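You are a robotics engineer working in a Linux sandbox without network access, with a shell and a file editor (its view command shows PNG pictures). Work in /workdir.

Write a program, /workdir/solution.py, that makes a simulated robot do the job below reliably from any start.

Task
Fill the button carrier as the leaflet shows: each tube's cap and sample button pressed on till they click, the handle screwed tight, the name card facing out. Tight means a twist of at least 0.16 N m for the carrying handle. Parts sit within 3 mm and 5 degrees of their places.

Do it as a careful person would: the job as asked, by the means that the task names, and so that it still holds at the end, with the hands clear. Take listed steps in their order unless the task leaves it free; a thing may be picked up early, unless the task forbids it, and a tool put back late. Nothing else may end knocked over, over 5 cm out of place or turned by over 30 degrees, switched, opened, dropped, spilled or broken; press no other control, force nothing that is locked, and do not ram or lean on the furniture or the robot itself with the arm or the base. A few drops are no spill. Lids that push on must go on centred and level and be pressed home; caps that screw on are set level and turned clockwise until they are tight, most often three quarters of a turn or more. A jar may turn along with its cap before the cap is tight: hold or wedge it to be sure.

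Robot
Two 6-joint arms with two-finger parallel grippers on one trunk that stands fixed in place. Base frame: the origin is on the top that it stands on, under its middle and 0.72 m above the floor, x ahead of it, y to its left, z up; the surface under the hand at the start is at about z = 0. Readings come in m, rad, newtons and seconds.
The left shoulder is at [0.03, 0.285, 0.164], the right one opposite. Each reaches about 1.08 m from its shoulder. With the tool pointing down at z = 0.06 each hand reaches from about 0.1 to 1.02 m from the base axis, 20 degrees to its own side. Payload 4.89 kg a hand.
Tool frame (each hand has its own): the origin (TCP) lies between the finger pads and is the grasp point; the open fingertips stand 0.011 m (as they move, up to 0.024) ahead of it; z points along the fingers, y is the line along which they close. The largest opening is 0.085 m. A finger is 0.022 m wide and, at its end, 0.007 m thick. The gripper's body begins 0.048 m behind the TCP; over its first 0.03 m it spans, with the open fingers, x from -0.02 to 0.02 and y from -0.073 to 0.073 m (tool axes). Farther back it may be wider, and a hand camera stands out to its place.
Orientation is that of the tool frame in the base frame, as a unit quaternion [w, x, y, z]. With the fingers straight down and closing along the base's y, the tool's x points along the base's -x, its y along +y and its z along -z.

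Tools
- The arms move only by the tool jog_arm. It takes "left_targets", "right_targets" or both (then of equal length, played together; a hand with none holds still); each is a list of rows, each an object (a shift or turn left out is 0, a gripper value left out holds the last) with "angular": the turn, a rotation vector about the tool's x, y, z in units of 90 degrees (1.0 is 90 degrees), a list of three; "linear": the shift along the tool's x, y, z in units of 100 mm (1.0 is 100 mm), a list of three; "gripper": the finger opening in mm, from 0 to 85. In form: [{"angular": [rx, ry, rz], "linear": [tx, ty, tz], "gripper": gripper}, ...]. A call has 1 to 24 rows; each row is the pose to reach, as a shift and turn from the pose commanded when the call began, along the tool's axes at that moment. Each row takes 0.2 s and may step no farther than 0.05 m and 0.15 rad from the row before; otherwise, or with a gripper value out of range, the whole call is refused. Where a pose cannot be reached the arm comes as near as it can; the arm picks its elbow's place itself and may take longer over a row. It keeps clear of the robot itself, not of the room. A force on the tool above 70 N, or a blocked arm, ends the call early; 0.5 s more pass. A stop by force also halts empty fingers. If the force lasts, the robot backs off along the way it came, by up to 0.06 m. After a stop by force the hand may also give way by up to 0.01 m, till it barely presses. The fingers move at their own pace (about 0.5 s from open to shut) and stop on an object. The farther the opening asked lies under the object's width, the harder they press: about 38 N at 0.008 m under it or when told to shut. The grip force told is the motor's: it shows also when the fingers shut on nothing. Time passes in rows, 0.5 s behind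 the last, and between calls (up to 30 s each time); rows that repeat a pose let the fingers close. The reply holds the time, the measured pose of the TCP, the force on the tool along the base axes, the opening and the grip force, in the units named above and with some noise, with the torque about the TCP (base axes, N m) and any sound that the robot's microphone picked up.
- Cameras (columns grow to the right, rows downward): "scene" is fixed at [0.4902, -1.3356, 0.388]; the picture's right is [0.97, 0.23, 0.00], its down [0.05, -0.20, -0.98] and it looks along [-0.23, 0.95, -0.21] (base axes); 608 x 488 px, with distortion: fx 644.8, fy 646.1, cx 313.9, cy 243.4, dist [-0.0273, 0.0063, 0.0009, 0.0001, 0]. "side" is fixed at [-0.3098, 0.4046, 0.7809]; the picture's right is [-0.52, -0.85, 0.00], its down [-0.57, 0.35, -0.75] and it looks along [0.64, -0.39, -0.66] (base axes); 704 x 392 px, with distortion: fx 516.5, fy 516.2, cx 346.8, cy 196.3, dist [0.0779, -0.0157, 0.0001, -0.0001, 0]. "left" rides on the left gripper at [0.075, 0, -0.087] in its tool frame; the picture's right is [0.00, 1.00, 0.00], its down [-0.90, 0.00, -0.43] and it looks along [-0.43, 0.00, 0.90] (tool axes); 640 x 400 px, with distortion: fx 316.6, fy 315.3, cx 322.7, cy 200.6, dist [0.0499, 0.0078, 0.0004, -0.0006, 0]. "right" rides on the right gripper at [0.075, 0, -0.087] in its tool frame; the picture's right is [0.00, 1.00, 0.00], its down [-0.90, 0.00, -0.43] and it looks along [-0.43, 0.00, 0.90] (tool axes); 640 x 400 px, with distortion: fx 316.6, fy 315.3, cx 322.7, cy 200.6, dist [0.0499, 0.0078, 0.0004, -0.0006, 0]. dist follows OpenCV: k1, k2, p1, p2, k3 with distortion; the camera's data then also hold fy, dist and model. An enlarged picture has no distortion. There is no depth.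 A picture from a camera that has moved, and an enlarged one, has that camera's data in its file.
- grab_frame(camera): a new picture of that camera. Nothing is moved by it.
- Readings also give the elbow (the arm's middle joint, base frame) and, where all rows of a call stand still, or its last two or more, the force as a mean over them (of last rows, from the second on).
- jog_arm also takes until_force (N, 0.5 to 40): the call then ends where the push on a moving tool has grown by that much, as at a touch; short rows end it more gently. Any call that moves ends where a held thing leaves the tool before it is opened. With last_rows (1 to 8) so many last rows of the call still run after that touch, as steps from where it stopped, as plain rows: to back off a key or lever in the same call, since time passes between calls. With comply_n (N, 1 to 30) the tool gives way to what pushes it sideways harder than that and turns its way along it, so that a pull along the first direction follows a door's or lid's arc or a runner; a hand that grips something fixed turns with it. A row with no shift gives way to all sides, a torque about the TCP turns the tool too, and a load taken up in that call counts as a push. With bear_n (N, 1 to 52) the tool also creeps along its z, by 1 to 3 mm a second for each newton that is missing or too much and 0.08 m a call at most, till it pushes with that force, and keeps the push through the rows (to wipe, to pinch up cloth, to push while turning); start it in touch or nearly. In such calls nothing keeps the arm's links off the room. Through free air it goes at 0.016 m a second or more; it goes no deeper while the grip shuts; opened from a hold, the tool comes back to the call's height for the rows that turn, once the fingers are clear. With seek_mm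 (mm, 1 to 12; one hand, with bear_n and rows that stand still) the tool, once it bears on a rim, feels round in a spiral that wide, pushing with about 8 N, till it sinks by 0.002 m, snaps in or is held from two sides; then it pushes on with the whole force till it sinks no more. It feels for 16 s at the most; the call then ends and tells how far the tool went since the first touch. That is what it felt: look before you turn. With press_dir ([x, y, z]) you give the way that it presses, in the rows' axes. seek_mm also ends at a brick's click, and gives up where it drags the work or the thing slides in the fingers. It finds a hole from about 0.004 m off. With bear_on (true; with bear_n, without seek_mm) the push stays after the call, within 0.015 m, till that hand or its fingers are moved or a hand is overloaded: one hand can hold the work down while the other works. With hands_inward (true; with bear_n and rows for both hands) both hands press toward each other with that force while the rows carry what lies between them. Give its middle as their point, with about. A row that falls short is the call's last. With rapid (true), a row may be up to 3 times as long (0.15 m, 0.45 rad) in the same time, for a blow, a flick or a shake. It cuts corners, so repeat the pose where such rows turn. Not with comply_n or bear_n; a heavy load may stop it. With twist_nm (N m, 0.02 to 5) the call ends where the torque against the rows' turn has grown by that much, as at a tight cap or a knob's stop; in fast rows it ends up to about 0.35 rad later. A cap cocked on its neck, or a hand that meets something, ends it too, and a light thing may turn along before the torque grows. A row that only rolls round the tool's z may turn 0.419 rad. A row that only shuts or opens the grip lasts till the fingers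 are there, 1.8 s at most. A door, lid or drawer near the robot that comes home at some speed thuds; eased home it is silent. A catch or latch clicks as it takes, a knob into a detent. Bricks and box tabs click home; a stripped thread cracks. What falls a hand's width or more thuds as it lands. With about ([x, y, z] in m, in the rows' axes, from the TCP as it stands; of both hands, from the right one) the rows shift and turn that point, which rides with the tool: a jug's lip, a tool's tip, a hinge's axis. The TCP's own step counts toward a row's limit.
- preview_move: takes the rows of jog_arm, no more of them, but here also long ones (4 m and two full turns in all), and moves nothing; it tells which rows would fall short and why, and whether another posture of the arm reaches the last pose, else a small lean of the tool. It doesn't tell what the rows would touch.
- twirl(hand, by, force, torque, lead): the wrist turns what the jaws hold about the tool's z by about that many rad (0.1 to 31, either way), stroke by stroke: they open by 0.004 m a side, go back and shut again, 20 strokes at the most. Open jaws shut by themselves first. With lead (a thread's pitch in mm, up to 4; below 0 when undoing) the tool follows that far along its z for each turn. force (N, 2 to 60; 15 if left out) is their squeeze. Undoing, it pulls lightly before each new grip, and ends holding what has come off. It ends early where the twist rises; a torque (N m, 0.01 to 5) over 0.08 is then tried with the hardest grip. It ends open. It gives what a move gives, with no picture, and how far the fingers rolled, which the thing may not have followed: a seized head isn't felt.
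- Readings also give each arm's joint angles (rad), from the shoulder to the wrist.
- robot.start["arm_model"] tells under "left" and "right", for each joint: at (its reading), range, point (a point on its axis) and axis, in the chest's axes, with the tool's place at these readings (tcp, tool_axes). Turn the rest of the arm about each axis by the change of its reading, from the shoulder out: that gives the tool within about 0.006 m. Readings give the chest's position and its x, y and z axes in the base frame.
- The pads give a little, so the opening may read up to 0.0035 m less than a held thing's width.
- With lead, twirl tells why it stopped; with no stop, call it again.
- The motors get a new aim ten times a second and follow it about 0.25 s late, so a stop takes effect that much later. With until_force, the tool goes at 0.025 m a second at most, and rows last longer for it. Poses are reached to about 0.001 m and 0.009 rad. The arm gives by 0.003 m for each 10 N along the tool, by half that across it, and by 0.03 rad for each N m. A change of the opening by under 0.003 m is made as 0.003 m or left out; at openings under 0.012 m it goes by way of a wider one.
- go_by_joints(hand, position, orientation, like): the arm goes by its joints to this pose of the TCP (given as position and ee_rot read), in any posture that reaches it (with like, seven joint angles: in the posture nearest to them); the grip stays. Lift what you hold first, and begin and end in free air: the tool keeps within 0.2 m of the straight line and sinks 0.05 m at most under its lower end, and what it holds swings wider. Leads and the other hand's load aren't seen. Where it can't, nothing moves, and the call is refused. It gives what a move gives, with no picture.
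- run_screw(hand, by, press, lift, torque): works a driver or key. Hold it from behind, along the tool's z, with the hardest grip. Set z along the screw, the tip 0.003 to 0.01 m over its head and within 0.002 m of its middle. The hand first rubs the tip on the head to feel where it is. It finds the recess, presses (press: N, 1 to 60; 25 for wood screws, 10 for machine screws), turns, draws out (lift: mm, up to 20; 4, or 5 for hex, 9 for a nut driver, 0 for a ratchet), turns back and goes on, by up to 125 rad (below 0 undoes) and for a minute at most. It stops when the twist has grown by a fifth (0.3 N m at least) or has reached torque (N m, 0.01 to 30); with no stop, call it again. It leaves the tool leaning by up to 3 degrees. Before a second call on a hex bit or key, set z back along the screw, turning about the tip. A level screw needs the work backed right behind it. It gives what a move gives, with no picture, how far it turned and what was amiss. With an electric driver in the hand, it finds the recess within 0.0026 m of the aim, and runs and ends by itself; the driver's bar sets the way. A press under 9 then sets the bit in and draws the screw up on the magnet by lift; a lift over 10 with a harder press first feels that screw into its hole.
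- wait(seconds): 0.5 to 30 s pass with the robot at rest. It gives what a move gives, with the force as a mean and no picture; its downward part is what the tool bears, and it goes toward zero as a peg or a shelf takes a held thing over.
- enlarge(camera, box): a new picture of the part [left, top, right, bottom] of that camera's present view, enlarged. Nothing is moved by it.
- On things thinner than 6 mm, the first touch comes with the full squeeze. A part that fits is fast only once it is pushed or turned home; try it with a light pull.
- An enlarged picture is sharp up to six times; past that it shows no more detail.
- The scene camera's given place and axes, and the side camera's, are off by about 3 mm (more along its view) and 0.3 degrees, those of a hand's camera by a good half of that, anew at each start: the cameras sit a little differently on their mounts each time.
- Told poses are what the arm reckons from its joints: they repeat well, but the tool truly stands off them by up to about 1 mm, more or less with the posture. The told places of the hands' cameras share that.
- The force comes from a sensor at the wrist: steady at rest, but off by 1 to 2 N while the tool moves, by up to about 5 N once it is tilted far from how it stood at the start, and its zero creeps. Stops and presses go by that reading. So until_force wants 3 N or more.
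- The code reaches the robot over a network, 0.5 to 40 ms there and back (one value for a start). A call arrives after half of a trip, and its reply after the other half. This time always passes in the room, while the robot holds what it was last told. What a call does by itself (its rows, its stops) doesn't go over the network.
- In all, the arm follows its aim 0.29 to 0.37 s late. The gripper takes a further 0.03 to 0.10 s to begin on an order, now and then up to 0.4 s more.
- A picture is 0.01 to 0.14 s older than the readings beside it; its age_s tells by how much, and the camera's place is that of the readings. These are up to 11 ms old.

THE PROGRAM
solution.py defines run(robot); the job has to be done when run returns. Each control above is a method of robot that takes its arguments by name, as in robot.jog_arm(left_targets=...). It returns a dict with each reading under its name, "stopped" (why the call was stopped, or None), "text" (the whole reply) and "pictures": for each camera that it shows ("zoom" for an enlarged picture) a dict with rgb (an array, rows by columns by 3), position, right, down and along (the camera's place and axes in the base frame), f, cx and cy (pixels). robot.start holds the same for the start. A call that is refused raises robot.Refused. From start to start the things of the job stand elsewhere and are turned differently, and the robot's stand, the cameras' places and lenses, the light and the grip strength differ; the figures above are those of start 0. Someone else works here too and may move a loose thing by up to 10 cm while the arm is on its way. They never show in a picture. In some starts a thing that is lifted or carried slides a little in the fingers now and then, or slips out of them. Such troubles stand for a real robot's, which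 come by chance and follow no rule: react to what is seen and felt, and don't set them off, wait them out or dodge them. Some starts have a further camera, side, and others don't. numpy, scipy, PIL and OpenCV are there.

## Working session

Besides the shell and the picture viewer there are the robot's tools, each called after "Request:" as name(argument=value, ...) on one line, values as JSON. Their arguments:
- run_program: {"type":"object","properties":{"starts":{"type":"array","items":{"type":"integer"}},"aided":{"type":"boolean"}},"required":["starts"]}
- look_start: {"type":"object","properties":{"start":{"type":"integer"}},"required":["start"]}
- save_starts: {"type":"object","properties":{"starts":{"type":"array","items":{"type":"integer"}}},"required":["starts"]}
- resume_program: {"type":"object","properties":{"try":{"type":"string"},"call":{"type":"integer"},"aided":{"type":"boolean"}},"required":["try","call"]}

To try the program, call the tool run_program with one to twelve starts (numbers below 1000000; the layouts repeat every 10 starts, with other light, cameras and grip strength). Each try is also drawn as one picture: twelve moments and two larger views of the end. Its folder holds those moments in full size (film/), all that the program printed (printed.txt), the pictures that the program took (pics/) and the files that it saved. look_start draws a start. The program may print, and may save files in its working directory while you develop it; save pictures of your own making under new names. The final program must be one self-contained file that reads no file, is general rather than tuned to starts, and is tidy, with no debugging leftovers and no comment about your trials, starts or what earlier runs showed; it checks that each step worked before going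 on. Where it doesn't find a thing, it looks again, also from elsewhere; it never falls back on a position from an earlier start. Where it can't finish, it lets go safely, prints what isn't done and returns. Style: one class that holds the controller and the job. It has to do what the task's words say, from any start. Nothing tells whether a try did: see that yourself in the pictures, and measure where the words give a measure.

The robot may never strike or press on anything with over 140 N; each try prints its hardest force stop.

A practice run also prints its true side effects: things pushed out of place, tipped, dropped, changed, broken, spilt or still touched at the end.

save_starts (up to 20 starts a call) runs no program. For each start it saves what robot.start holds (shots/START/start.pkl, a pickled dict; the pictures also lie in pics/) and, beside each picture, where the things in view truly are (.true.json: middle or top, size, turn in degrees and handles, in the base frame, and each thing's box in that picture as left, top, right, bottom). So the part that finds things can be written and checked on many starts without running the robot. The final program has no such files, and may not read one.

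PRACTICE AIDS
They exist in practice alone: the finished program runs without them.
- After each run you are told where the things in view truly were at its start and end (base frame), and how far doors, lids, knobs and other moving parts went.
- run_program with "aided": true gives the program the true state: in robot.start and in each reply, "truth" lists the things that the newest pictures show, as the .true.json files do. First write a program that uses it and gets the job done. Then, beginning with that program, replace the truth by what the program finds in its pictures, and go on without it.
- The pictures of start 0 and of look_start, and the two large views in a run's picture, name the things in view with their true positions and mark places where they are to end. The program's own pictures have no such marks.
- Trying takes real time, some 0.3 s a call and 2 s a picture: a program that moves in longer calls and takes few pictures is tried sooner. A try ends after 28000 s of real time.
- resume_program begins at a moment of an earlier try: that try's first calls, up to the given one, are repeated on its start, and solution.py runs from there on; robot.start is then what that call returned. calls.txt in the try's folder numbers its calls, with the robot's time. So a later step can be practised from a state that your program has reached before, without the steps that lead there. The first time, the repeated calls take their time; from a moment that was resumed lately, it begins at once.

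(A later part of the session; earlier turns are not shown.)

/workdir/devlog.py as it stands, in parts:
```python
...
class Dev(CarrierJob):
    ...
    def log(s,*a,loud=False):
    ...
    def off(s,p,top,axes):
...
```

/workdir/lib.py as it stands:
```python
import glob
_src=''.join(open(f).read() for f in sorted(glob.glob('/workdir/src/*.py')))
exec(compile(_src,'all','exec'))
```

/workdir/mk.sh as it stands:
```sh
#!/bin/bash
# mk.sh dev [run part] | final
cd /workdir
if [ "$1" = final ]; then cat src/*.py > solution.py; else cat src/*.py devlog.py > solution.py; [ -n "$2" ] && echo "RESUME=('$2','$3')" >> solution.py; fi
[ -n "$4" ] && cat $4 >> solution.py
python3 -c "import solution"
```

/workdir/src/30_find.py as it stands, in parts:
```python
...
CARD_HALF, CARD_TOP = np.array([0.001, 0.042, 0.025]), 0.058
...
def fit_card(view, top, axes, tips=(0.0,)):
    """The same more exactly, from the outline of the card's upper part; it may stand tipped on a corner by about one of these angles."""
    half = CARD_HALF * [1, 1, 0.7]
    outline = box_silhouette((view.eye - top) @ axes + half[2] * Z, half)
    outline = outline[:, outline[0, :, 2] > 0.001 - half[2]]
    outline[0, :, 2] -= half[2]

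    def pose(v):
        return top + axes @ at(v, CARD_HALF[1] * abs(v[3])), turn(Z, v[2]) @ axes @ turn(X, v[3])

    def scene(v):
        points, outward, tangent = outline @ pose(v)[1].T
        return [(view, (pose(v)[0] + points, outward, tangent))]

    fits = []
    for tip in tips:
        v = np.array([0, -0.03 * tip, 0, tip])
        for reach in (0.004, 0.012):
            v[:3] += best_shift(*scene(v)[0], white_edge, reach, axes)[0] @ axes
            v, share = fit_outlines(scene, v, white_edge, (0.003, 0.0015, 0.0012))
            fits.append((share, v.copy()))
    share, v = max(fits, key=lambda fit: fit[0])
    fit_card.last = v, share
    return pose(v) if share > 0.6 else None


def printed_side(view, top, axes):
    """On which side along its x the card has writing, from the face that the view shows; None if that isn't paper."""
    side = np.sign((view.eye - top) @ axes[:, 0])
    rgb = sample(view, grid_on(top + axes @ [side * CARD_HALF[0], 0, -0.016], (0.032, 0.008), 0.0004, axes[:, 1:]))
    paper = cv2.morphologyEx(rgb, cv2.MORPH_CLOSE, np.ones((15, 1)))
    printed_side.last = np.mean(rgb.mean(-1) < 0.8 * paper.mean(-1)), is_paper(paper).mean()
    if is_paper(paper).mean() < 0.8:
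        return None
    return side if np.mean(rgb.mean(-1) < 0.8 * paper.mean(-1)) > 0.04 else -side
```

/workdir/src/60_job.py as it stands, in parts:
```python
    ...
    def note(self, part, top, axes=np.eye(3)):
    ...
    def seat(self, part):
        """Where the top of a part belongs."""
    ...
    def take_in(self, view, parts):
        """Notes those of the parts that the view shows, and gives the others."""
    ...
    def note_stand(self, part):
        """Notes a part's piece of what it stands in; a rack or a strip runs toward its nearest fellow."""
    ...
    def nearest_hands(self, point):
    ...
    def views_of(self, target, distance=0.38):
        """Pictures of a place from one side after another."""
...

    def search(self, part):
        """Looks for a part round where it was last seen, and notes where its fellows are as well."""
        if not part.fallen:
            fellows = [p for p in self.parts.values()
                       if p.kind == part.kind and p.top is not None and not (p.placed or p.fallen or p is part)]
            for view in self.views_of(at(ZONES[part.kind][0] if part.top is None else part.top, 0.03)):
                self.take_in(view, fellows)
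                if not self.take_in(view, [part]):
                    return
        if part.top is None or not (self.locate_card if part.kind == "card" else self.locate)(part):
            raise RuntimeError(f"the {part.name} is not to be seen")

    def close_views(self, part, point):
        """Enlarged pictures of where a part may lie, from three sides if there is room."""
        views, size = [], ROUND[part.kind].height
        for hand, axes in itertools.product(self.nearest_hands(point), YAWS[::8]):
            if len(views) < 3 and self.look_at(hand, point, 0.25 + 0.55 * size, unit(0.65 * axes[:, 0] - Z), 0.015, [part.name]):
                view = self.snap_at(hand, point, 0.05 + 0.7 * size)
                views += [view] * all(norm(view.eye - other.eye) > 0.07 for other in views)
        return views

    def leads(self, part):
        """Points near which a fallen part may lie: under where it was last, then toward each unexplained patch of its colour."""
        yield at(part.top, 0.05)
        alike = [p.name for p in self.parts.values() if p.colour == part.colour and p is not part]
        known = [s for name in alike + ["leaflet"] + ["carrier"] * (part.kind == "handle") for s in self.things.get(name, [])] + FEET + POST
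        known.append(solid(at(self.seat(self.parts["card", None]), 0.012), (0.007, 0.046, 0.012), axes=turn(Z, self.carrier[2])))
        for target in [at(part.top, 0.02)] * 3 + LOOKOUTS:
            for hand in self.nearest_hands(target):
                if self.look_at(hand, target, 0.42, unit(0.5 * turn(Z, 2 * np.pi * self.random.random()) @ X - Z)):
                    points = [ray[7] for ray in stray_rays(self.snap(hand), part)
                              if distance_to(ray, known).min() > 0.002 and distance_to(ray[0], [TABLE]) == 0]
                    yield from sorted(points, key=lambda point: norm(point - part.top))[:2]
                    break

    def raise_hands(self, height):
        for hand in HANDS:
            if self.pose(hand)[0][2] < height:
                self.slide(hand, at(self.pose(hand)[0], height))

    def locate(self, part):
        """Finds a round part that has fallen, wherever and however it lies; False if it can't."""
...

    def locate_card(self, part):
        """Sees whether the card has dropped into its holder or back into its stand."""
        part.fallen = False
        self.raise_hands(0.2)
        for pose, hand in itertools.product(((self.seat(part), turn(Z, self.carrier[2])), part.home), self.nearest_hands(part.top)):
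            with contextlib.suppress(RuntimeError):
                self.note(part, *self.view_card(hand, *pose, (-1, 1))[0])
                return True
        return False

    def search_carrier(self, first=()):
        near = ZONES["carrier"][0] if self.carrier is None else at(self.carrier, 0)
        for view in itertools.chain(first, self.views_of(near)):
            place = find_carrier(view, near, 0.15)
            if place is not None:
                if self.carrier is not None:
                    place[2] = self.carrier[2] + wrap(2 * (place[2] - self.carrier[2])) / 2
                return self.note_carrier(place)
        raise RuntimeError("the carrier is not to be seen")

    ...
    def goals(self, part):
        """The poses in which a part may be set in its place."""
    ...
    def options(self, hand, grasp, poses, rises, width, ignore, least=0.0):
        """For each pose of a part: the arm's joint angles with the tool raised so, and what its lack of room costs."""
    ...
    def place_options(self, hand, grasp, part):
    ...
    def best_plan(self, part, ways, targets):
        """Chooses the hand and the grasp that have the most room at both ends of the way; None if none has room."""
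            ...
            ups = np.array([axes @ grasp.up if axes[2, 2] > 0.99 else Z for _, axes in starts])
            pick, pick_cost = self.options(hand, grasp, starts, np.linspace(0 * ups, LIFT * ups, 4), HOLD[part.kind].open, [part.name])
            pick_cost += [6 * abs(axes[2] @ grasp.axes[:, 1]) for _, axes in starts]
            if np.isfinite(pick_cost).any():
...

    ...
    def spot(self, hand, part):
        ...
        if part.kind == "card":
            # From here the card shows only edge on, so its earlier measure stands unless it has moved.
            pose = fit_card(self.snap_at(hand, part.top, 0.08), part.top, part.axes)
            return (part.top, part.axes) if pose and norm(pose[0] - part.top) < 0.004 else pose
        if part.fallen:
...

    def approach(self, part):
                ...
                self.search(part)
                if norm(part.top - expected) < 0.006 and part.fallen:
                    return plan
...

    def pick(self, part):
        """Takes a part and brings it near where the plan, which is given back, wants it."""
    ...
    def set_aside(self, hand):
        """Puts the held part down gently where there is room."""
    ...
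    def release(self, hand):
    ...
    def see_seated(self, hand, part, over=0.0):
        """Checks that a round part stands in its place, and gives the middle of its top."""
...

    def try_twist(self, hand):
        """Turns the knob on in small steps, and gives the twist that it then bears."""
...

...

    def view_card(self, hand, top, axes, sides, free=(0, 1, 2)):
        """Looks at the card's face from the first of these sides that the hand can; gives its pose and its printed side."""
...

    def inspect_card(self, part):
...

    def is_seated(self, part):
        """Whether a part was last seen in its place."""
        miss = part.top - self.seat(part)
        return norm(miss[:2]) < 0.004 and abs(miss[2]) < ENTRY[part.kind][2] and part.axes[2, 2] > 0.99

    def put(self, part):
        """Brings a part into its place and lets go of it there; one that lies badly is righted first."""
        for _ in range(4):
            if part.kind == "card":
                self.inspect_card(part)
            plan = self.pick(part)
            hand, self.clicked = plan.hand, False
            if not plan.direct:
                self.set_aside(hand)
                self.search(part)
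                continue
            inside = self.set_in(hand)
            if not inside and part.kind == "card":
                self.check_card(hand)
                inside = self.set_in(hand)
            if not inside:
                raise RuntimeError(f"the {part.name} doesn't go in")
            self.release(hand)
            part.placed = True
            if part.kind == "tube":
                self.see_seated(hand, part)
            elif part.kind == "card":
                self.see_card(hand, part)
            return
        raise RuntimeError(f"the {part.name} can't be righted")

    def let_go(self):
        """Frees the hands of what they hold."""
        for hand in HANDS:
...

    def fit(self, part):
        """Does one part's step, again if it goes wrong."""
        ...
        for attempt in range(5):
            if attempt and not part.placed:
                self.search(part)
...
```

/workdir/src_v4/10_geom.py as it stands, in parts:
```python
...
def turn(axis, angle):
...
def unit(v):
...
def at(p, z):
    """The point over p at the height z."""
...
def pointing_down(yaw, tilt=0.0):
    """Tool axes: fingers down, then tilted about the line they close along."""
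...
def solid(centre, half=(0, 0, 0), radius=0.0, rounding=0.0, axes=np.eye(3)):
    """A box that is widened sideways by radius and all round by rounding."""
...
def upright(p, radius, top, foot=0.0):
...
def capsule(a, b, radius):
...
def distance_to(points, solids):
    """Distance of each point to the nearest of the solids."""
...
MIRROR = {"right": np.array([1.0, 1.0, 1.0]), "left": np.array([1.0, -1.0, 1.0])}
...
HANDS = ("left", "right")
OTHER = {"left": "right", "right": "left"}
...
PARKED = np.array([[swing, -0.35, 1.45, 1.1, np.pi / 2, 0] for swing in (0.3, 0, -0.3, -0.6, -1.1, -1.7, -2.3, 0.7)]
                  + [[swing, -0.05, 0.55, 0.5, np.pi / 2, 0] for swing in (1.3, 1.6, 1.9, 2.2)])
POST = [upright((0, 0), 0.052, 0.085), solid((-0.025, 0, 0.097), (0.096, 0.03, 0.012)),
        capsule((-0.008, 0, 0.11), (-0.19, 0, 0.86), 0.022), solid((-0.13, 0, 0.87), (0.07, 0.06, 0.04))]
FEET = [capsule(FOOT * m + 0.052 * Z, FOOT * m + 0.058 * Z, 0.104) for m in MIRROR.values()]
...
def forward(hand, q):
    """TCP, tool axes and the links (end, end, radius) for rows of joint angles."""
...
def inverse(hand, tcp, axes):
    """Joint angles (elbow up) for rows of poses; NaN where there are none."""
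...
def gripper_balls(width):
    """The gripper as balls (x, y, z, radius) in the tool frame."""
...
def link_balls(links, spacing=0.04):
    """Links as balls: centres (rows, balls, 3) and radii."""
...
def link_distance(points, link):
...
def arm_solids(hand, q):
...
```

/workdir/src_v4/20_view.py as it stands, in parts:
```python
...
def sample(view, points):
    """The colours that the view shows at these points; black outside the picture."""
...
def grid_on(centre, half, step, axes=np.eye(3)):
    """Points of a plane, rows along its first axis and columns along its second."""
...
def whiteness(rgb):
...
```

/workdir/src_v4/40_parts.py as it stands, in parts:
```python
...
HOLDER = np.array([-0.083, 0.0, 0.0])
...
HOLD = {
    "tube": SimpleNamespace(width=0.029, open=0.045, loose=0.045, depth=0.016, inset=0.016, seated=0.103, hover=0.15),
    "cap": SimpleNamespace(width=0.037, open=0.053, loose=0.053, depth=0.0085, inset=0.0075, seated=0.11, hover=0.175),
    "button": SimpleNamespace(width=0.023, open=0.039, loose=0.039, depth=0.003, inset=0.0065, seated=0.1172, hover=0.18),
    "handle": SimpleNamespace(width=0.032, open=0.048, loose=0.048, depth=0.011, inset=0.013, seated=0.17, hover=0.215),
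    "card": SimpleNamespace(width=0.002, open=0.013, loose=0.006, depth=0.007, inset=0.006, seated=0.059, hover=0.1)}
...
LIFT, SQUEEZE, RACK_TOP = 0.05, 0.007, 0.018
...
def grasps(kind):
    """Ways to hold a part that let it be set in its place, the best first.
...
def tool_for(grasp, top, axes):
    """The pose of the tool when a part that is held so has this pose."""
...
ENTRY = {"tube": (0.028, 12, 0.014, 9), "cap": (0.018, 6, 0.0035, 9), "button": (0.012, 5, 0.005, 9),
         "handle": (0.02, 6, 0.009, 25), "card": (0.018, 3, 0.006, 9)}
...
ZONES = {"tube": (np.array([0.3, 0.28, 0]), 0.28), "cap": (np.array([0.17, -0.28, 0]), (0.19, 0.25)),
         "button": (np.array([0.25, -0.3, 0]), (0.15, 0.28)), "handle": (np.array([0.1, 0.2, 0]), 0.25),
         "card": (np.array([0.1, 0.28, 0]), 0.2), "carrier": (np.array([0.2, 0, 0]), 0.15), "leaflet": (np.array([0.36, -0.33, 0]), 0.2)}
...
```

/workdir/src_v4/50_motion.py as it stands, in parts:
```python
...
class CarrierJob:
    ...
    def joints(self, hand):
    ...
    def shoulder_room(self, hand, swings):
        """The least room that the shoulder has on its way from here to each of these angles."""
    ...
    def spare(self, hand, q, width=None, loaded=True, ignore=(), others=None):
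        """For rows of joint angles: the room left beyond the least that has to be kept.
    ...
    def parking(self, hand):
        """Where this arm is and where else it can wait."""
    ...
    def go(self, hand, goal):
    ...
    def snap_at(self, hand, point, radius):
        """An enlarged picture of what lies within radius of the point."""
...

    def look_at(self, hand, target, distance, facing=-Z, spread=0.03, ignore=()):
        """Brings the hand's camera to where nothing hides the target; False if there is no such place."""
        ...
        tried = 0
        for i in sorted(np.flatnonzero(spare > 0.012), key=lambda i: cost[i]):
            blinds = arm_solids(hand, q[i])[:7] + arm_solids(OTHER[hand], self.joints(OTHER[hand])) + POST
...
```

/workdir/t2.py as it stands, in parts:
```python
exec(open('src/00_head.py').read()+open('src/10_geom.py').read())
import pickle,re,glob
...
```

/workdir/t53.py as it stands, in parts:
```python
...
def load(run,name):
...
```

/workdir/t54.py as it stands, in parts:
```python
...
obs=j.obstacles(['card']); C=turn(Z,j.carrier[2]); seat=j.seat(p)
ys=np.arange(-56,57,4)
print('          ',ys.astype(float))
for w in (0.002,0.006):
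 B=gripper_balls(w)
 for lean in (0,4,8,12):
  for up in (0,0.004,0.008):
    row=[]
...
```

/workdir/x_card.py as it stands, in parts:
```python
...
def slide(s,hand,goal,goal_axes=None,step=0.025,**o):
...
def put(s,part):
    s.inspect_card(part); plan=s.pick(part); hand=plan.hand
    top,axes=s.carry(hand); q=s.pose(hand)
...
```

```bash
cd /workdir; python3 - <<'EOF'
p='src/30_find.py'; s=open(p).read()
a=s.index("    share, v = max(fits")
s=s[:a]+'''    share, v = max(fits, key=lambda fit: fit[0])
    fit_card.last = v, share
    edge = pose(v)[0] + np.linspace(-0.038, 0.038, 39)[:, None] * pose(v)[1][:, 1]
    behind = 0.003 * np.sign((top - view.eye) @ axes[:, 0]) * axes[:, 0]
    shine = whiteness(sample(view, edge)) - np.maximum(whiteness(sample(view, edge + behind)), 0)
    return pose(v) if share > 0.78 and np.percentile(shine, 25) > 0.12 else None


def printed_side(view, top, axes):
    """On which side along its x the card has writing, told from the face that the view shows."""
    side = np.sign((view.eye - top) @ axes[:, 0])
    shade = sample(view, grid_on(top + axes @ [side * CARD_HALF[0], 0, -0.016], (0.032, 0.008), 0.0004, axes[:, 1:])).mean(-1)
    paper = cv2.morphologyEx(shade, cv2.MORPH_CLOSE, np.ones((15, 1)))
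    printed_side.last = np.mean(shade < 0.8 * paper)
    return side if np.mean(shade < 0.8 * paper) > 0.04 else -side
'''
open(p,'w').write(s)

p='src/50_motion.py'; s=open(p).read()
s=s.replace("def look_at(self, hand, target, distance, facing=-Z, spread=0.03, ignore=()):","def look_at(self, hand, target, distance, facing=-Z, spread=0.03, ignore=(), within=2.0):")
s=s.replace("for i in sorted(np.flatnonzero(spare > 0.012), key=lambda i: cost[i]):","for i in sorted(np.flatnonzero((spare > 0.012) & (norm(sight - facing, axis=1) < within)), key=lambda i: cost[i]):")
open(p,'w').write(s)

p='src/60_job.py'; s=open(p).read()
a=s.index("    def search(self, part):"); b=s.index("    def close_views(")
s=s[:a]+'''    def search(self, part):
        """Looks for a part round where it was last seen, and notes where its fellows are as well."""
        if part.kind == "card":
            return self.search_card(part)
        if not part.fallen:
            fellows = [p for p in self.parts.values()
                       if p.kind == part.kind and p.top is not None and not (p.placed or p.fallen or p is part)]
            for view in self.views_of(at(ZONES[part.kind][0] if part.top is None else part.top, 0.03)):
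                self.take_in(view, fellows)
                if not self.take_in(view, [part]):
                    return
        if part.top is None or not self.locate(part):
            raise RuntimeError(f"the {part.name} is not to be seen")

    def search_card(self, part):
        """Finds the card and its printed side, in its holder if it may have got there, else in its stand."""
        if part.fallen:
            if self.view_card(part, self.seat(part), turn(Z, self.carrier[2]), [-1]) or self.view_card(part, *part.home, (1, -1)):
                return
        for view in self.views_of(at(part.home[0] if part.home else ZONES["card"][0], 0.03)):
            if not self.take_in(view, [part]) and self.view_card(part, *part.home, (1, -1)):
                return
        raise RuntimeError("the card is not to be seen")

    def view_card(self, part, top, axes, sides):
        """Looks at the face of the card near a pose from these sides, and notes it; False if it doesn't show there."""
        middle, pictures = top - 0.02 * Z, 0
        for distance, aside, side in itertools.product((0.25, 0.36), (0, 0.55, -0.55), sides):
            facing = unit(aside * axes[:, 1] - 0.6 * side * axes[:, 0] - Z)
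            for hand in self.nearest_hands(middle):
                if pictures < 3 and self.look_at(hand, middle, distance, facing, ignore=[part.name], within=0.25):
                    view, pictures = self.snap_at(hand, middle, 0.065), pictures + 1
                    pose = fit_card(view, top, axes, (0.0, 0.15, -0.15))
                    if pose is not None:
                        self.note(part, *pose)
                        part.face = printed_side(view, *pose)
                        return True
                    break
        return False

'''+s[b:]
a=s.index("    def locate_card("); b=s.index("    def search_carrier(")
s=s[:a]+s[b:]
a=s.index("    def view_card(self, hand"); b=s.index("    def let_go(")
s=s[:a]+'''    def is_seated(self, part):
        """Whether a part was last seen in its place."""
        miss = part.top - self.seat(part)
        if part.kind == "card":
            outward = part.face * part.axes[:, 0] @ turn(Z, self.carrier[2]) @ unit(HOLDER)
            return norm(miss) < 0.005 and min(outward, part.axes[2, 2]) > np.cos(np.radians(3.5))
        return norm(miss[:2]) < 0.004 and abs(miss[2]) < ENTRY[part.kind][2] and part.axes[2, 2] > 0.99

    def put(self, part):
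        """Brings a part into its place and lets go of it there; one that lies badly is righted first."""
        for _ in range(4):
            plan = self.pick(part)
            hand, self.clicked = plan.hand, False
            if not plan.direct:
                self.set_aside(hand)
                self.search(part)
                continue
            if not (self.tuck_card if part.kind == "card" else self.set_in)(hand):
                raise RuntimeError(f"the {part.name} doesn't go in")
            self.release(hand)
            part.placed = True
            if part.kind == "tube":
                self.see_seated(hand, part)
            elif part.kind == "card":
                part.placed, part.fallen = False, True
                self.search(part)
                part.placed = self.is_seated(part)
                if not part.placed:
                    raise RuntimeError("the card doesn't stand right in its holder")
            return
        raise RuntimeError(f"the {part.name} can't be righted")

'''+s[b:]
s=s.replace("            if attempt and not part.placed:","            if (attempt or part.kind == \"card\") and not part.placed:")
s=s.replace('''            # From here the card shows only edge on, so its earlier measure stands unless it has moved.
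            pose = fit_card(self.snap_at(hand, part.top, 0.08), part.top, part.axes)
            return (part.top, part.axes) if pose and norm(pose[0] - part.top) < 0.004 else pose''','''            # From here the card shows only edge on, so its earlier measure stands unless it has moved.
            pose = fit_card(self.snap_at(hand, part.top, 0.08), part.top, part.axes)
            return (part.top, part.axes) if pose and abs((pose[0] - part.top) @ part.axes[:, 0]) < 0.004 else None''')
s=s.replace("if norm(part.top - expected) < 0.006 and part.fallen:","if norm(part.top - expected) < 0.006 and (part.fallen or part.kind == \"card\"):")
s=s.replace('''np.linspace(0 * ups, LIFT * ups, 4), HOLD[part.kind].open, [part.name])''','''np.linspace(0 * ups, LIFT * ups, 4), HOLD[part.kind].open,
                                           [part.name], -0.002 * (part.kind == "card"))''')
open(p,'w').write(s)
s=open('devlog.py').read()
a=s.index("    def view_card("); b=s.index("    def try_twist(")
s=s[:a]+'''    def view_card(s,p,top,axes,sides):
        r=super().view_card(p,top,axes,sides); s.log('  card',r,*((p.top-top,p.face,printed_side.last,fit_card.last[1],'tip',np.degrees(fit_card.last[0][3]),s.off(p,p.top,p.axes)) if r else ()),loud=True); return r
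'''+s[b:]
open('devlog.py','w').write(s)
s=open('x_card.py').read().replace("s.inspect_card(part); ","")
open('x_card.py','w').write(s)
EOF
grep -n "SHORT" -A1 runs/032_start56/log.txt | cut -c1-330 | head -6; ./mk.sh dev 032_start53 card x_card.py
```

```text
311:[1684|648]     SHORT left (-67.1 -32.5 120.0) (2.01 -0.03 1.43 0.96 1.86 -0.32) (1.28 0.50 1.31 1.62 1.39 -2.40)
312-[1684|648] [left hand out of reach, approached as far as the arm can: row 17 (row 17: the arm would meet the robot's body; short by 0.023 m and 0.052 rad)]
313:[1686|649]     SHORT left (-103.6 -53.6 262.5) (2.01 -0.03 1.43 0.96 1.86 -0.32) (1.28 0.50 1.31 1.62 1.39 -2.40)
314-[1686|649] [left hand out of reach, approached as far as the arm can: row 1 (row 1: the arm would meet the robot's body; short by 0.01 m and 0.017 rad)]
315:[1689|650]     SHORT left (-103.6 -53.6 262.5) (2.01 -0.03 1.43 0.96 1.86 -0.32) (1.28 0.50 1.31 1.62 1.39 -2.40)
316-[1689|650] [left hand out of reach, approached as far as the arm can: row 1 (row 1: the arm would meet the robot's body; short by 0.011 m and 0.017 rad)]
```

Request:
resume_program(try="032_start53", call=443, aided=true)

```text
start 53: the program ran to its end; ended at 1255 s after 104 calls; force stops 0; side effects: none; picture: runs/035_start53/film.png
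truly, at the start (base frame, m): pink button tube middle [0.294, 0.259, 0.053], turned -108.0 degrees; yellow button tube middle [0.339, 0.172, 0.053], turned -108.0 degrees; teal button tube middle [0.273, 0.194, 0.053], turned -108.0 degrees; blue button tube middle [0.381, 0.302, 0.053], turned -108.0 degrees; purple button tube middle [0.315, 0.323, 0.053], turned -108.0 degrees; orange button tube middle [0.36, 0.237, 0.053], turned -108.0 degrees; name card middle [0.168, 0.355, 0.033], turned -97.0 degrees; pink cap middle [0.228, -0.3, 0.01], turned 153.0 degrees; pink sample button middle [0.314, -0.329, 0.018], turned -177.0 degrees; yellow cap middle [0.164, -0.369, 0.01], turned 153.0 degrees; yellow sample button middle [0.32, -0.428, 0.018], turned -177.0 degrees; teal cap middle [0.218, -0.175, 0.01], turned -177.0 degrees; teal sample button middle [0.311, -0.279, 0.018], turned -177.0 degrees; blue cap middle [0.05, -0.219, 0.01], turned -177.0 degrees; blue sample button middle [0.322, -0.478, 0.018], turned -177.0 degrees; purple cap middle [0.225, -0.391, 0.01], turned -177.0 degrees
truly, at the end (base frame, m): pink button tube middle [0.252, 0.042, 0.056], turned -153.0 degrees; yellow button tube middle [0.251, -0.026, 0.056], turned -142.0 degrees; teal button tube middle [0.252, -0.094, 0.056], turned -138.0 degrees; blue button tube middle [0.168, 0.042, 0.056], turned -169.0 degrees; purple button tube middle [0.167, -0.026, 0.056], turned -107.0 degrees; orange button tube middle [0.168, -0.093, 0.056], turned -113.0 degrees; name card middle [0.125, -0.026, 0.034], turned -90.0 degrees; pink cap middle [0.252, 0.042, 0.101], turned 168.0 degrees; pink sample button middle [0.252, 0.042, 0.111], turned -165.0 degrees; yellow cap middle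 [0.251, -0.026, 0.101], turned 93.0 degrees; yellow sample button middle [0.251, -0.026, 0.111], turned -161.0 degrees; teal cap middle [0.252, -0.094, 0.101], turned -177.0 degrees; teal sample button middle [0.252, -0.094, 0.111], turned -177.0 degrees; blue cap middle [0.168, 0.042, 0.101], turned -147.0 degrees; blue sample button middle [0.168, 0.042, 0.111], turned -70.0 degrees; purple cap middle [0.167, -0.026, 0.101], turned -161.0 degrees
(0, 0, 0)
  over -0.1 [ 0.9 -0.5  0.3] False
  drawn [ 0.  -8.8  0.3] [-0.1  0.6  0.4] True
  level [-0.1 -1.  -0.3]
  over -0.0 [ 0.5 -0.6  1.3] True
  True (array([-0.1,  0.5,  0. ]), 0, -90.0, [0.009, 0.059])
(0, 4, 0)
  over 0.1 [ 0.2 -1.1  0.4] False
  drawn [  0.2 -13.5  -0.2] [-0.1 -0.2  0.1] True
  level [-0.3 -1.1  0.2]
  over -0.0 [-0.1 -0.8  1.1] True
  True (array([0.2, 0.4, 0. ]), 0, -90.0, [0.009, 0.059])
(0, -4, 0)
  over -0.1 [-0.2 -0.5  0.4] False
  drawn [ 0.5 -5.1  0.1] [-0.3  1.  -0.2] True
  level [ 0.1 -0.1 -0.4]
  over 0.1 [-0.5 -0.6  1. ] True
  True (array([-0. ,  0.5, -0.1]), 0, -90.0, [0.009, 0.059])
(3, 2, 0)
  over 5.9 [-0.1 -0.9  0.8] True
  over 0.1 [-1.3 -0.3  0.1] False
  drawn [ -0.2 -10.4   0.1] [-0.4  1.3  0.1] True
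  level [-1.6 -1.6  0. ]
  over -0.1 [-0.2 -0.5  1.4] True
  True (array([0.2, 0.1, 0.1]), 0, -90.0, [0.009, 0.059])
(-3, -2, 0)
  over 5.8 [-0.1 -0.6  1.7] True
  over 5.5 [ 0.1 -0.1  1.6] True
  over -0.2 [ 0.9 -0.7  0.3] False
  drawn [ 0.3 -6.   0.3] [-0.2 -0.1  0.3] True
  level [-0.3 -1.2  0.1]
  over -0.1 [-0.3 -0.6  0.9] True
  True (array([0.4, 0.2, 0.1]), 0, -90.0, [0.009, 0.059])
(0, 0, 1.5)
  over 0.8 [-2.  -0.5  3.1] False
  drawn [ 0.5 -3.6 -0.5] [-1.  -2.3  0.8] True
  level [-2.  -5.5  8.2]
  over 7.3 [-0.6 -1.5  0.5] True
  over -0.1 [ 2.7 -0.7  1.9] False
  drawn [  0.8 -10.7   0.5] [0.4 0.  0.8] True
  level [ 2.  -1.9  3.1]
  over -0.2 [ 0.9 -0.3  1.5] True
  True (array([1. , 1.4, 2.2]), 3, -89.0, [0.009, 0.064])
(1, 0, -1.5)
  over -0.3 [-0.2 -0.9  0.5] False
  drawn [  0.1 -10.3   0.5] [-0.4  0.3  0.9] True
  level [ 0.2 -1.4  3.3]
  over -0.1 [-3.2 -1.1  1.4] True
  True (array([-0.6,  0.9,  2.1]), 3, -90.0, [0.009, 0.064])
  over 0.1 [-0.1 -0.8  0.3] False
  drawn [  0.2 -10.7   0.4] [-0.6  0.8  0.4] True
  level [-0.7 -0.2  0.1]
  over 0.0 [-0.4 -0.5  0.8] True
  level [-0.1 -0.6  0. ]
released (array([-1.8, -0.3,  0. ]), 4, -90.0, [0.009, 0.059])
```

```bash
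cd /workdir; grep -h "SHORT" -A1 runs/0[23]*/log.txt | grep -v "^--" | paste - - | sed 's/.*SHORT//; s/\[[0-9|]*\] \[.*can://' | awk '{k=$1 $5 $6 $7; if(!(k in s)){s[k]=1; print}}' | cut -c1-220; cat > t58.py <<'EOF'
from lib import *
np.set_printoptions(precision=0,suppress=True,linewidth=190)
def gaps(hand,q,o,w=0.085):
    tcp,axes,links=forward(hand,np.array([q])); b=gripper_balls(w); tool=tcp[:,None]+b[:,:3]@axes.transpose(0,2,1)
    print('tcp',tcp*1e3,'other',forward(OTHER[hand],np.array([o]))[0]*1e3)
    for name,S in (('post',POST),('other',arm_solids(OTHER[hand],np.array(o))),('feet',FEET)):
        print(name,'tool',np.array([(distance_to(tool,[s])-b[:,3]).min() for s in S])*1e3)
        for i in range(2,8):
            c,r=link_balls(links[i:i+1],0.01); g=np.array([(distance_to(c,[s])-r).min() for s in S])
            if g.min()<0.06: print('   link',i,g*1e3)
gaps('left',(2.01,-0.03,1.43,0.96,1.86,-0.32),(1.28,0.50,1.31,1.62,1.39,-2.40))
EOF
python3 t58.py
```

```text
 right (-72.4 -158.0 -337.6) (-0.97 -0.55 2.04 1.08 1.43 -2.83) (1.16 0.67 0.76 1.47 1.65 -1.98)	 row 2 (row 2: the arm would meet the other arm; short by 0.025 m and 0.0 rad)]
 left (-67.1 -32.5 120.0) (2.01 -0.03 1.43 0.96 1.86 -0.32) (1.28 0.50 1.31 1.62 1.39 -2.40)	 row 17 (row 17: the arm would meet the robot's body; short by 0.023 m and 0.052 rad)]
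tcp [[-154.  117.  403.]] other [[ 73. 242. 191.]]
post tool [324. 289.  36. 286.]
   link 4 [527. 505.  28. 134.]
   link 5 [531. 505.  26. 132.]
other tool [510. 446. 211. 195. 262. 190. 181. 242. 264. 226.]
feet tool [524. 380.]
   link 2 [757.  18.]
```

```bash
cd /workdir; python3 - <<'EOF'
p='src/10_geom.py'; s=open(p).read()
s=s.replace('''POST = [upright((0, 0), 0.052, 0.085), solid((-0.025, 0, 0.097), (0.096, 0.03, 0.012)),
        capsule((-0.008, 0, 0.11), (-0.19, 0, 0.86), 0.022), solid((-0.13, 0, 0.87), (0.07, 0.06, 0.04))]''','''POST = [upright((0, 0), 0.052, 0.085), solid((-0.025, 0, 0.097), (0.096, 0.03, 0.012)), capsule((-0.008, 0, 0.11), (-0.042, 0, 0.25), 0.022),
        capsule((-0.042, 0, 0.25), (-0.19, 0, 0.86), 0.05), solid((-0.13, 0, 0.87), (0.07, 0.06, 0.04), rounding=0.03)]''')
open(p,'w').write(s)
EOF
./mk.sh dev 032_start54 card; cat dry.py | head -70
```

```text
from lib import *; from d8 import *
import sys,time
from t7 import views
class Fake(CarrierJob):
    def __init__(s,start):
        class R: pass
        r=R(); r.start=start; super().__init__(r); s.state={k:v for k,v in start.items() if k!='pictures'}; s.rows=0
    def jog(s,hand,poses,opening=None,**o):
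        p,ax=poses[-1]; q=inverse(hand,p,ax)[0]; assert np.isfinite(q).all(),'ik'
        x,y,z,w=Rotation.from_matrix(ax).as_quat(); s.state.update({hand+'_position':p,hand+'_ee_rot':[w,x,y,z],hand+'_joint angles':np.insert(q,2,0),'stopped':None}); s.rows+=len(poses); return True
    def set_fingers(s,hand,o): s.state[hand+'_grip_width']=o if o>0.039 or not getattr(s,'cur',None) else max(o,HOLD[s.cur.kind].width)
    def spot(s,h,p): return p.top,p.axes
    def check_hold(s,h): pass
    def check_grip(s,h): pass
    def sight_seat(s,h,p): return s.seat(p)
    def snap(s,h,box=None): return None
def setup(n):
    start=pickle.load(open(f'shots/{n%10 if n%10!=6 else 6}/start.pkl','rb')); j=Fake(start); V,T,D=views(20+n%10)
    j.slide('right',at(j.pose('right')[0],0.36)); miss=list(j.parts.values())
    for k in 'ACDB':
        if k in V: miss=j.take_in(V[k],miss)
    for p in miss:
        j.note(p,at(T[p.colour+' button tube']['centre'],0.1))
    j.floor=0.0; j.read_leaflet([V['A']]); j.search_carrier([V['C']]); j.wall=find_wall(V['D']) if 'D' in V else 0.592
    return j
if __name__=='__main__':
  for n in map(int,sys.argv[1:]):
    j=setup(n); t=time.time(); line=f'{n}:'
    for p in j.steps():
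        try:
            j.cur=p; pl=j.plan(p); line+=f' {p.kind[0]}{pl.hand[0].upper()}{np.degrees(np.arcsin(pl.grasp.axes[2,0])):.0f}/{pl.cost:.1f}'
            h=j.pick(p).hand; top,ax=j.carry(h)
            if p.kind=='card': line+=f' along {pl.grasp.tcp[1]*1e3:.0f} lean {np.degrees(np.arccos(min(ax[2,2],1))):.0f}'
            j.slide(h,*tool_for(j.held[h],top,ax)); j.cur=None; j.release(h); p.placed=True; j.note_carrier(j.carrier)
            if p.kind in('cap','button'): j.upright_over(j.seat(p)+0.024*Z,0.04,j.width(h),[q.name for q in j.parts.values() if q.colour==p.colour])
            if p.kind=='handle': j.upright_over(j.seat(p),0.055,0.048,[p.name])
        except RuntimeError as e:
            line+=f' !!{e}!!'; pickle.dump({k:v for k,v in vars(j).items() if k not in('robot','cameras')},open(f'fail{n}.pkl','wb')); j.held={h:None for h in HANDS}; p.placed=True; j.note_carrier(j.carrier)
    print(line,f'rows {j.rows} {time.time()-t:.0f}s',flush=True)
```

Request:
resume_program(try="032_start54", call=420, aided=true)

```text
start 54: the program ran to its end; ended at 1078 s after 32 calls; force stops 0; side effects: none; picture: runs/036_start54/film.png
truly, at the start (base frame, m): pink button tube middle [0.31, 0.264, 0.053], turned -101.0 degrees; yellow button tube middle [0.366, 0.184, 0.053], turned -101.0 degrees; teal button tube middle [0.297, 0.197, 0.053], turned -101.0 degrees; blue button tube middle [0.392, 0.317, 0.053], turned -101.0 degrees; purple button tube middle [0.323, 0.331, 0.053], turned -101.0 degrees; orange button tube middle [0.379, 0.25, 0.053], turned -101.0 degrees; name card middle [-0.025, 0.281, 0.033], turned -93.0 degrees; pink cap middle [0.167, -0.208, 0.01], turned -175.0 degrees; pink sample button middle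 [0.263, -0.166, 0.018], turned 175.0 degrees; yellow cap middle [0.055, -0.281, 0.01], turned 166.0 degrees; yellow sample button middle [0.255, -0.266, 0.018], turned 175.0 degrees; teal cap middle [0.162, -0.099, 0.01], turned 170.0 degrees; teal sample button middle [0.267, -0.116, 0.018], turned 175.0 degrees; blue cap middle [0.067, -0.205, 0.01], turned -179.0 degrees; blue sample button middle [0.251, -0.316, 0.018], turned 175.0 degrees; purple cap middle [0.141, -0.301, 0.01], turned -158.0 degrees
truly, at the end (base frame, m): pink button tube middle [0.202, 0.144, 0.056], turned -131.0 degrees; yellow button tube middle [0.202, 0.076, 0.056], turned -130.0 degrees; teal button tube middle [0.202, 0.007, 0.056], turned -130.0 degrees; blue button tube middle [0.118, 0.143, 0.056], turned -162.0 degrees; purple button tube middle [0.118, 0.075, 0.056], turned -176.0 degrees; orange button tube middle [0.118, 0.007, 0.056], turned -161.0 degrees; name card middle [-0.025, 0.281, 0.033], turned -93.0 degrees; pink cap middle [0.202, 0.144, 0.101], turned -144.0 degrees; pink sample button middle [0.202, 0.144, 0.111], turned -171.0 degrees; yellow cap middle [0.202, 0.076, 0.101], turned -105.0 degrees; yellow sample button middle [0.202, 0.076, 0.111], turned -171.0 degrees; teal cap middle [0.202, 0.007, 0.101], turned -175.0 degrees; teal sample button middle [0.202, 0.007, 0.111], turned 173.0 degrees; blue cap middle [0.118, 0.143, 0.101], turned -149.0 degrees; blue sample button middle [0.118, 0.143, 0.111], turned -171.0 degrees; purple cap middle [0.118, 0.075, 0.101], turned -143.0 degrees
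Trying again: no hand has room for the card
Trying again: no hand has room for the card
Trying again: no hand has room for the card
Trying again: no hand has room for the card
Trying again: no hand has room for the card
Left out: the card can't be fitted
Not done: card
[1078|449] END [card]
```

```bash
cd /workdir; grep -v fingers runs/036_start54/log.txt | cut -c1-170 | head -6; cat > t59.py <<'EOF'
from t53 import *
import lib
np.set_printoptions(precision=0,suppress=True,linewidth=190)
j=load('032_start54','card'); p=j.parts['card',None]
import dry
def run(tag):
  print(tag,p.top*1e3,p.face,np.degrees(np.arctan2(p.axes[1,0],p.axes[0,0])))
  for hand in HANDS:
    out=[]
    for g in grasps('card'):
        _,c=j.options(hand,g,[(p.top,p.axes)],np.linspace(0*Z,LIFT*Z,4),0.013,['card'],-0.002)
        _,_,d=j.place_options(hand,g,p)
        if np.isfinite(c[0]) or np.isfinite(d[0]): out.append('%+.0f/%+.0f/%+.0f:%.1f,%.1f'%(g.tcp[1]*1e3,g.axes[1,0],np.degrees(np.arcsin(g.axes[2,0])),c[0],d[0]))
    print(hand,' '.join(out))
j.take_in(SimpleNamespace(),[]) 
j.note(p,np.array([-0.025,0.281,0.058]),turn(Z,np.radians(-3))); p.home=p.top,p.axes; j.note_stand(p)
run('new')
POST[3]=capsule((-0.042, 0, 0.25), (-0.19, 0, 0.86), 0.022)
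run('old')
EOF
python3 t59.py
```

```text
[973|420] FIT card
[973|420]   search card (-25.5 273.0 58.0) False
[1030|430]   card True (0.2 2.3 0.2) -1 0.1727 0.8148 tip -0.2493 [truth-exp (0.3 -0.2 -0.2) tilt 0 yaw -93]
[1030|430]   found (-25.3 281.3 58.2) tilt 0 [truth-exp (0.3 -0.2 -0.2) tilt 0 yaw -93]
[1030|430]   TROUBLE no hand has room for the card
[1030|430]   search card (-25.3 281.3 58.2) False
new [-25. 281.  58.] -1 -3.0000000000000004
left +34/-1/+0:inf,0.7 +34/+1/+0:inf,0.7 +33/-1/+3:inf,0.7 +35/-1/-3:inf,0.7 +35/+1/+3:inf,0.7 +33/+1/-3:inf,0.7 +31/-1/+6:inf,0.7 +37/-1/-6:inf,0.7 +37/+1/+6:inf,0.7 +31/+1/-6:inf,0.7 +30/-1/+9:inf,0.8 +30/+1/-9:inf,0.8
right -34/-1/+0:0.0,inf +33/-1/+3:inf,0.7 -35/-1/+3:0.0,inf -33/-1/-3:0.0,inf +33/+1/-3:inf,0.7 +31/-1/+6:inf,0.7 -37/-1/+6:0.0,inf +37/-1/-6:0.7,inf -31/-1/-6:0.1,inf +31/+1/-6:inf,0.7 +30/-1/+9:inf,0.8 -30/-1/-9:0.7,inf +30/+1/-9:inf,0.8
old [-25. 281.  58.] -1 -3.0000000000000004
left +34/-1/+0:inf,0.7 +34/+1/+0:inf,0.7 +33/-1/+3:inf,0.7 +35/-1/-3:inf,0.7 +35/+1/+3:inf,0.7 +33/+1/-3:inf,0.7 +31/-1/+6:inf,0.7 +37/-1/-6:inf,0.7 +37/+1/+6:inf,0.7 +31/+1/-6:inf,0.7 +30/-1/+9:inf,0.8 +30/+1/-9:inf,0.8
right +34/-1/+0:inf,0.7 -34/-1/+0:0.0,inf +34/+1/+0:inf,0.7 +33/-1/+3:inf,0.7 -35/-1/+3:0.0,inf +35/-1/-3:inf,0.7 -33/-1/-3:0.0,inf +35/+1/+3:inf,0.7 +33/+1/-3:inf,0.7 +31/-1/+6:inf,0.7 -37/-1/+6:0.0,inf +37/-1/-6:0.7,0.7 -31/-1/-6:0.0,inf +37/+1/+6:inf,0.7 +31/+1/-6:inf,0.7 +30/-1/+9:inf,0.8 -30/-1/-9:0.0,inf +30/+1/-9:inf,0.8 -28/-1/-12:0.0,inf
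```

```bash
cd /workdir; cat > t60.py <<'EOF'
from t53 import *
np.set_printoptions(precision=0,suppress=True,linewidth=190)
def why(j,hand,q,width,ignore=(),other=None):
    q=np.atleast_2d(q)
    if not np.isfinite(q).all(): return 'no ik'
    tcp,axes,links=forward(hand,q); balls=gripper_balls(width); tool=tcp[:,None]+balls[:,:3]@axes.transpose(0,2,1)
    arm,ar=link_balls(links[2:]); wr,wrr=link_balls(links[5:]); body,radii=np.concatenate([tool,arm],1),np.r_[balls[:,3],ar+0.002]; front,fr=np.concatenate([tool,wr],1),np.r_[balls[:,3],wrr]
    G={n:(distance_to(body,s)-radii-0.002).min() for n,s in j.things.items() if n not in ignore}
    for i,s in enumerate(POST):
        g=distance_to(body,[s])-radii-0.006; G[f'post{i}'+('T' if g.min(0).argmin()<len(balls) else 'A')]=g.min()
    G['feet']=(distance_to(front,FEET)-fr).min(); G['own fore']=(link_distance(tool,links[4])-balls[:,3]-0.03).min()
    for i,(l,k) in enumerate(zip(links,(0.03,0.038,0.037))): G[f'own{i}']=(link_distance(front,l)-fr-k).min()
    G['other']=max((distance_to(body,arm_solids(OTHER[hand],o))-radii).min()-0.026 for o in j.parking(OTHER[hand]))
    G['shoulder']=1 if j.shoulder_room(hand,q[:,0]).min()>0 else -1
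    return ' '.join(f'{k}:{v*1e3:.0f}' for k,v in sorted(G.items(),key=lambda x:x[1])[:3])
if __name__=='__main__':
  j=load('032_start54','card'); p=j.parts['card',None]
  j.note(p,np.array([-0.025,0.281,0.058]),turn(Z,np.radians(-3))); p.home=p.top,p.axes; j.note_stand(p)
  for hand in HANDS:
    for g in grasps('card')[:12:1]:
        if hand=='left' and g.cost>0: continue
        t,a=tool_for(g,p.top,p.axes); t2,a2=tool_for(g,*j.goals(p)[0])
        print(hand,'%+.0f/%+.0f/%+.0f'%(g.tcp[1]*1e3,g.axes[1,0],np.degrees(np.arcsin(g.axes[2,0]))),why(j,hand,inverse(hand,t+np.linspace(0,0.05,4)[:,None]*Z,a),0.013,['card']),'|',why(j,hand,inverse(hand,t2+np.linspace(0,0.04,4)[:,None]*Z,a2),0.006,['card']))
EOF
python3 t60.py
```

```text
left +34/-1/+0 no ik | purple cap:1 blue cap:1 purple tube:6
left -34/-1/+0 own1:-18 own2:-7 own0:8 | post1T:-9 purple cap:1 orange cap:1
left +34/+1/+0 no ik | purple cap:1 blue cap:1 purple tube:6
left -34/+1/+0 own1:-59 own2:-42 own0:7 | post1T:-9 purple cap:1 orange cap:1
right +34/-1/+0 other:-7 feet:9 post3A:18 | post3A:-3 purple cap:1 blue cap:1
right -34/-1/+0 card's stand:21 post3A:33 other:48 | post1T:-9 orange cap:1 purple cap:1
right +34/+1/+0 no ik | post3A:-3 purple cap:1 blue cap:1
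right -34/+1/+0 no ik | post1T:-9 orange cap:1 purple cap:1
right +33/-1/+3 other:-10 feet:9 post3A:12 | post3A:-0 blue cap:0 purple cap:1
right -35/-1/+3 card's stand:21 other:44 post3A:45 | post1T:-9 purple cap:0 orange cap:1
right +35/-1/-3 other:-3 feet:10 card's stand:21 | post3A:-4 purple cap:0 blue cap:1
right -33/-1/-3 card's stand:21 post3A:22 other:51 | post1T:-10 orange cap:0 purple cap:1
right +35/+1/+3 no ik | post3A:-4 purple cap:0 blue cap:1
right -33/+1/+3 no ik | post1T:-10 orange cap:0 purple cap:1
right +33/+1/-3 no ik | post3A:-0 blue cap:0 purple cap:1
right -35/+1/-3 no ik | post1T:-9 purple cap:0 orange cap:1
```

```bash
cd /workdir; sed -i 's/for w in (0.002,0.006):/for w in (0.006,):/; s/for lean in (0,4,8,12):/for lean in (0,2,4):/; s/for up in (0,0.004,0.008):/for up in (0,0.003,0.006,0.009):/; s/ys=np.arange(-56,57,4)/ys=np.arange(-44,45,4)/' t54.py; python3 t54.py; grep -n "preview_move" -r --include=*.py . | grep -v "^./runs" | head -5
```

```text
           [-44. -40. -36. -32. -28. -24. -20. -16. -12.  -8.  -4.   0.   4.   8.  12.  16.  20.  24.  28.  32.  36.  40.  44.]
6  0 0     [-7. -3.  1.  1. -3. -7. -8. -8. -8. -8. -8. -8. -8. -8. -8. -8. -8. -7. -3.  1.  1. -3. -7.]
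6  0 3     [-6. -3.  1.  1. -3. -6. -6. -8. -8. -8. -8. -8. -8. -8. -8. -8. -6. -6. -3.  1.  1. -3. -6.]
6  0 6     [-3. -1.  2.  2. -1. -3. -5. -8. -8. -8. -8. -8. -8. -8. -8. -8. -5. -3. -1.  2.  2. -1. -3.]
6  0 9     [-2.  1.  4.  4.  1. -2. -5. -8. -8. -8. -8. -8. -8. -8. -8. -8. -5. -2.  1.  4.  4.  1. -2.]
6  2 0     [-5. -2.  2.  2. -2. -5. -8. -8. -8. -8. -8. -8. -8. -8. -8. -8. -8. -5. -2. -0. -0. -2. -5.]
6  2 3     [-4. -1.  2.  2. -1. -4. -5. -5. -7. -8. -8. -7. -8. -8. -7. -5. -5. -4. -1.  2.  2. -1. -4.]
6  2 6     [-1.  1.  4.  4.  1. -1. -3. -5. -7. -8. -8. -7. -8. -8. -7. -5. -3. -1.  1.  4.  4.  1. -1.]
6  2 9     [-0.  3.  5.  5.  3. -0. -3. -5. -6. -7. -7. -6. -7. -7. -6. -5. -3. -0.  3.  5.  5.  3. -0.]
6  4 0     [-3. -0.  3.  3. -0. -3. -6. -7. -7. -7. -7. -7. -7. -7. -7. -7. -6. -4. -4. -4. -4. -4. -4.]
6  4 3     [-2.  1.  4.  4.  1. -2. -4. -4. -4. -5. -5. -4. -5. -5. -4. -4. -4. -2. -2. -2. -2. -2. -2.]
6  4 6     [ 0.  3.  5.  5.  3.  0. -1. -2. -4. -5. -5. -4. -5. -5. -4. -2. -1.  0.  0.  0.  0.  0.  0.]
6  4 9     [ 2.  5.  7.  7.  5.  2. -0. -2. -3. -4. -4. -3. -4. -4. -3. -2. -0.  2.  3.  3.  3.  3.  2.]
```

```bash
cd /workdir; cat > x_mast.py <<'EOF'

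import re
def do(s):
    MAST=[capsule((-0.008, 0, 0.11), (-0.19, 0, 0.86), 0.022)]
    rng=np.random.default_rng(1); out=[]; s.floor=0.2
    s.things['leaflet']=[solid((0.52, -0.35, 0.12), (0.18, 0.35, 0.15))]; s.things['stuff']=[solid((0.25,0.1,0.06),(0.2,0.3,0.1))]
    s.slide('right', at(s.pose('right')[0], 0.36))
    for hand in HANDS[::-1]:
        s.go(OTHER[hand],PARKED[3]); n=0; m=MIRROR[hand]
        while n<14:
            p=np.array([rng.uniform(-0.12,0.15),rng.uniform(-0.2,0.33),rng.uniform(0.25,0.45)])*m; ax=pointing_down(rng.uniform(0,6.3),rng.uniform(-0.3,0.3))
            q=inverse(hand,p,ax)
            if not 0.005<s.spare(hand,q)[0]: continue
            c,r=link_balls(forward(hand,q)[2][2:],0.01)
            if (distance_to(c,MAST)-r).min()>0.12 or not s.go(hand,q[0]): continue
            n+=1; tcp,axes=s.pose(hand)
            for d in [turn(Z,a)@X for a in np.arange(8)*np.pi/4]+[-Z-0.5*X,-Z-X+Y,-Z-X-Y]:
                d=unit(d); rows=[{'linear':(10*0.006*k*d@axes).tolist()} for k in range(1,25)]
                t=s.robot.preview_move(**{hand+'_targets':rows})['text']
                out.append((hand,tcp,axes,d,t,s.joints(OTHER[hand])))
    pickle.dump(out,open('mast.pkl','wb')); print(len(out)); print([o[4] for o in out if 'body' in o[4]][0][:600])
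Dev.do=do
def extra(j): pass
EOF
./mk.sh dev "" "" x_mast.py
```

```text
(no output)
```

Request:
run_program(starts=[4], aided=true)

```text
start 4: the simulator could not run this start; take another
```

Request:
run_program(starts=[54], aided=true)

```text
start 54: the simulator could not run this start; take another
```

```bash
cd /workdir; ls runs | tail -4; for d in $(ls -d runs/03[789]* 2>/dev/null); do echo $d; ls $d; tail -3 $d/printed.txt $d/calls.txt 2>/dev/null | cut -c1-200; done; df -h /workdir | tail -1; free -g | head -2
```

```text
035_start53
036_start54
037_start4
038_start54
runs/037_start4
log.txt
pics
printed.txt
solution.py
runs/038_start54
log.txt
pics
printed.txt
solution.py
/dev/vda        252G  3.6G   78G   5% /
               total        used        free      shared  buff/cache   available
Mem:               3           0           3           0           0           3
```

```bash
cd /workdir; ls -la --time-style=full-iso runs/037_start4 runs/038_start54 | cut -c24-; wc runs/03[78]*/log.txt runs/03[78]*/printed.txt; tail -n 3 runs/037_start4/log.txt | cut -c1-250; tail -n 3 runs/038_start54/log.txt | cut -c1-250; ps aux --sort=-%cpu | head -4 | cut -c1-150
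```

```text
nt   4096 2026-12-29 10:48:14.666440094 +0000 .
nt   4096 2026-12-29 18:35:43.771465266 +0000 ..
nt  12288 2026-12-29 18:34:54.219463455 +0000 .link
nt    253 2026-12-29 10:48:48.834441343 +0000 log.txt
nt   4096 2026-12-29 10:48:14.251323110 +0000 pics
nt    106 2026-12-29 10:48:48.834441343 +0000 printed.txt
nt 107488 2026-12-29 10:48:13.940191188 +0000 solution.py



nt   4096 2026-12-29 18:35:44.455465291 +0000 .
nt   4096 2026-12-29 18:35:43.771465266 +0000 ..
nt  12288 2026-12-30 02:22:24.056488654 +0000 .link
nt      0 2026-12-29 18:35:44.455465291 +0000 log.txt
nt   4096 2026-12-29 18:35:44.078352740 +0000 pics
nt      0 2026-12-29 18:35:44.044911242 +0000 printed.txt
nt 107488 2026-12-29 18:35:43.778589668 +0000 solution.py
  2  49 253 runs/037_start4/log.txt
  0   0   0 runs/038_start54/log.txt
  1  18 106 runs/037_start4/printed.txt
  0   0   0 runs/038_start54/printed.txt
  3  67 359 total
[43|12]     SHORT right (2.2 6.5 75.5) (1.58 0.38 1.11 1.57 1.49 -0.78) (-0.13 0.07 1.68 1.75 1.57 -0.13)
[43|12] [right hand out of reach, approached as far as the arm can: row 3 (row 3: the arm would meet the other arm; short by 0.034 m and 0.0 rad)]
USER       PID %CPU %MEM    VSZ   RSS TTY      STAT START   TIME COMMAND
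root         1  0.2  0.3  66168 13964 ?        S<Ll Dec29   4:15 /process_api --firecracker-init --addr 0.0.0.0:2024 --max-ws-buffer-size 32768 --bloc
root      9248  0.1  0.0      0     0 ?        I    02:22   0:00 [kdamond.0]
```

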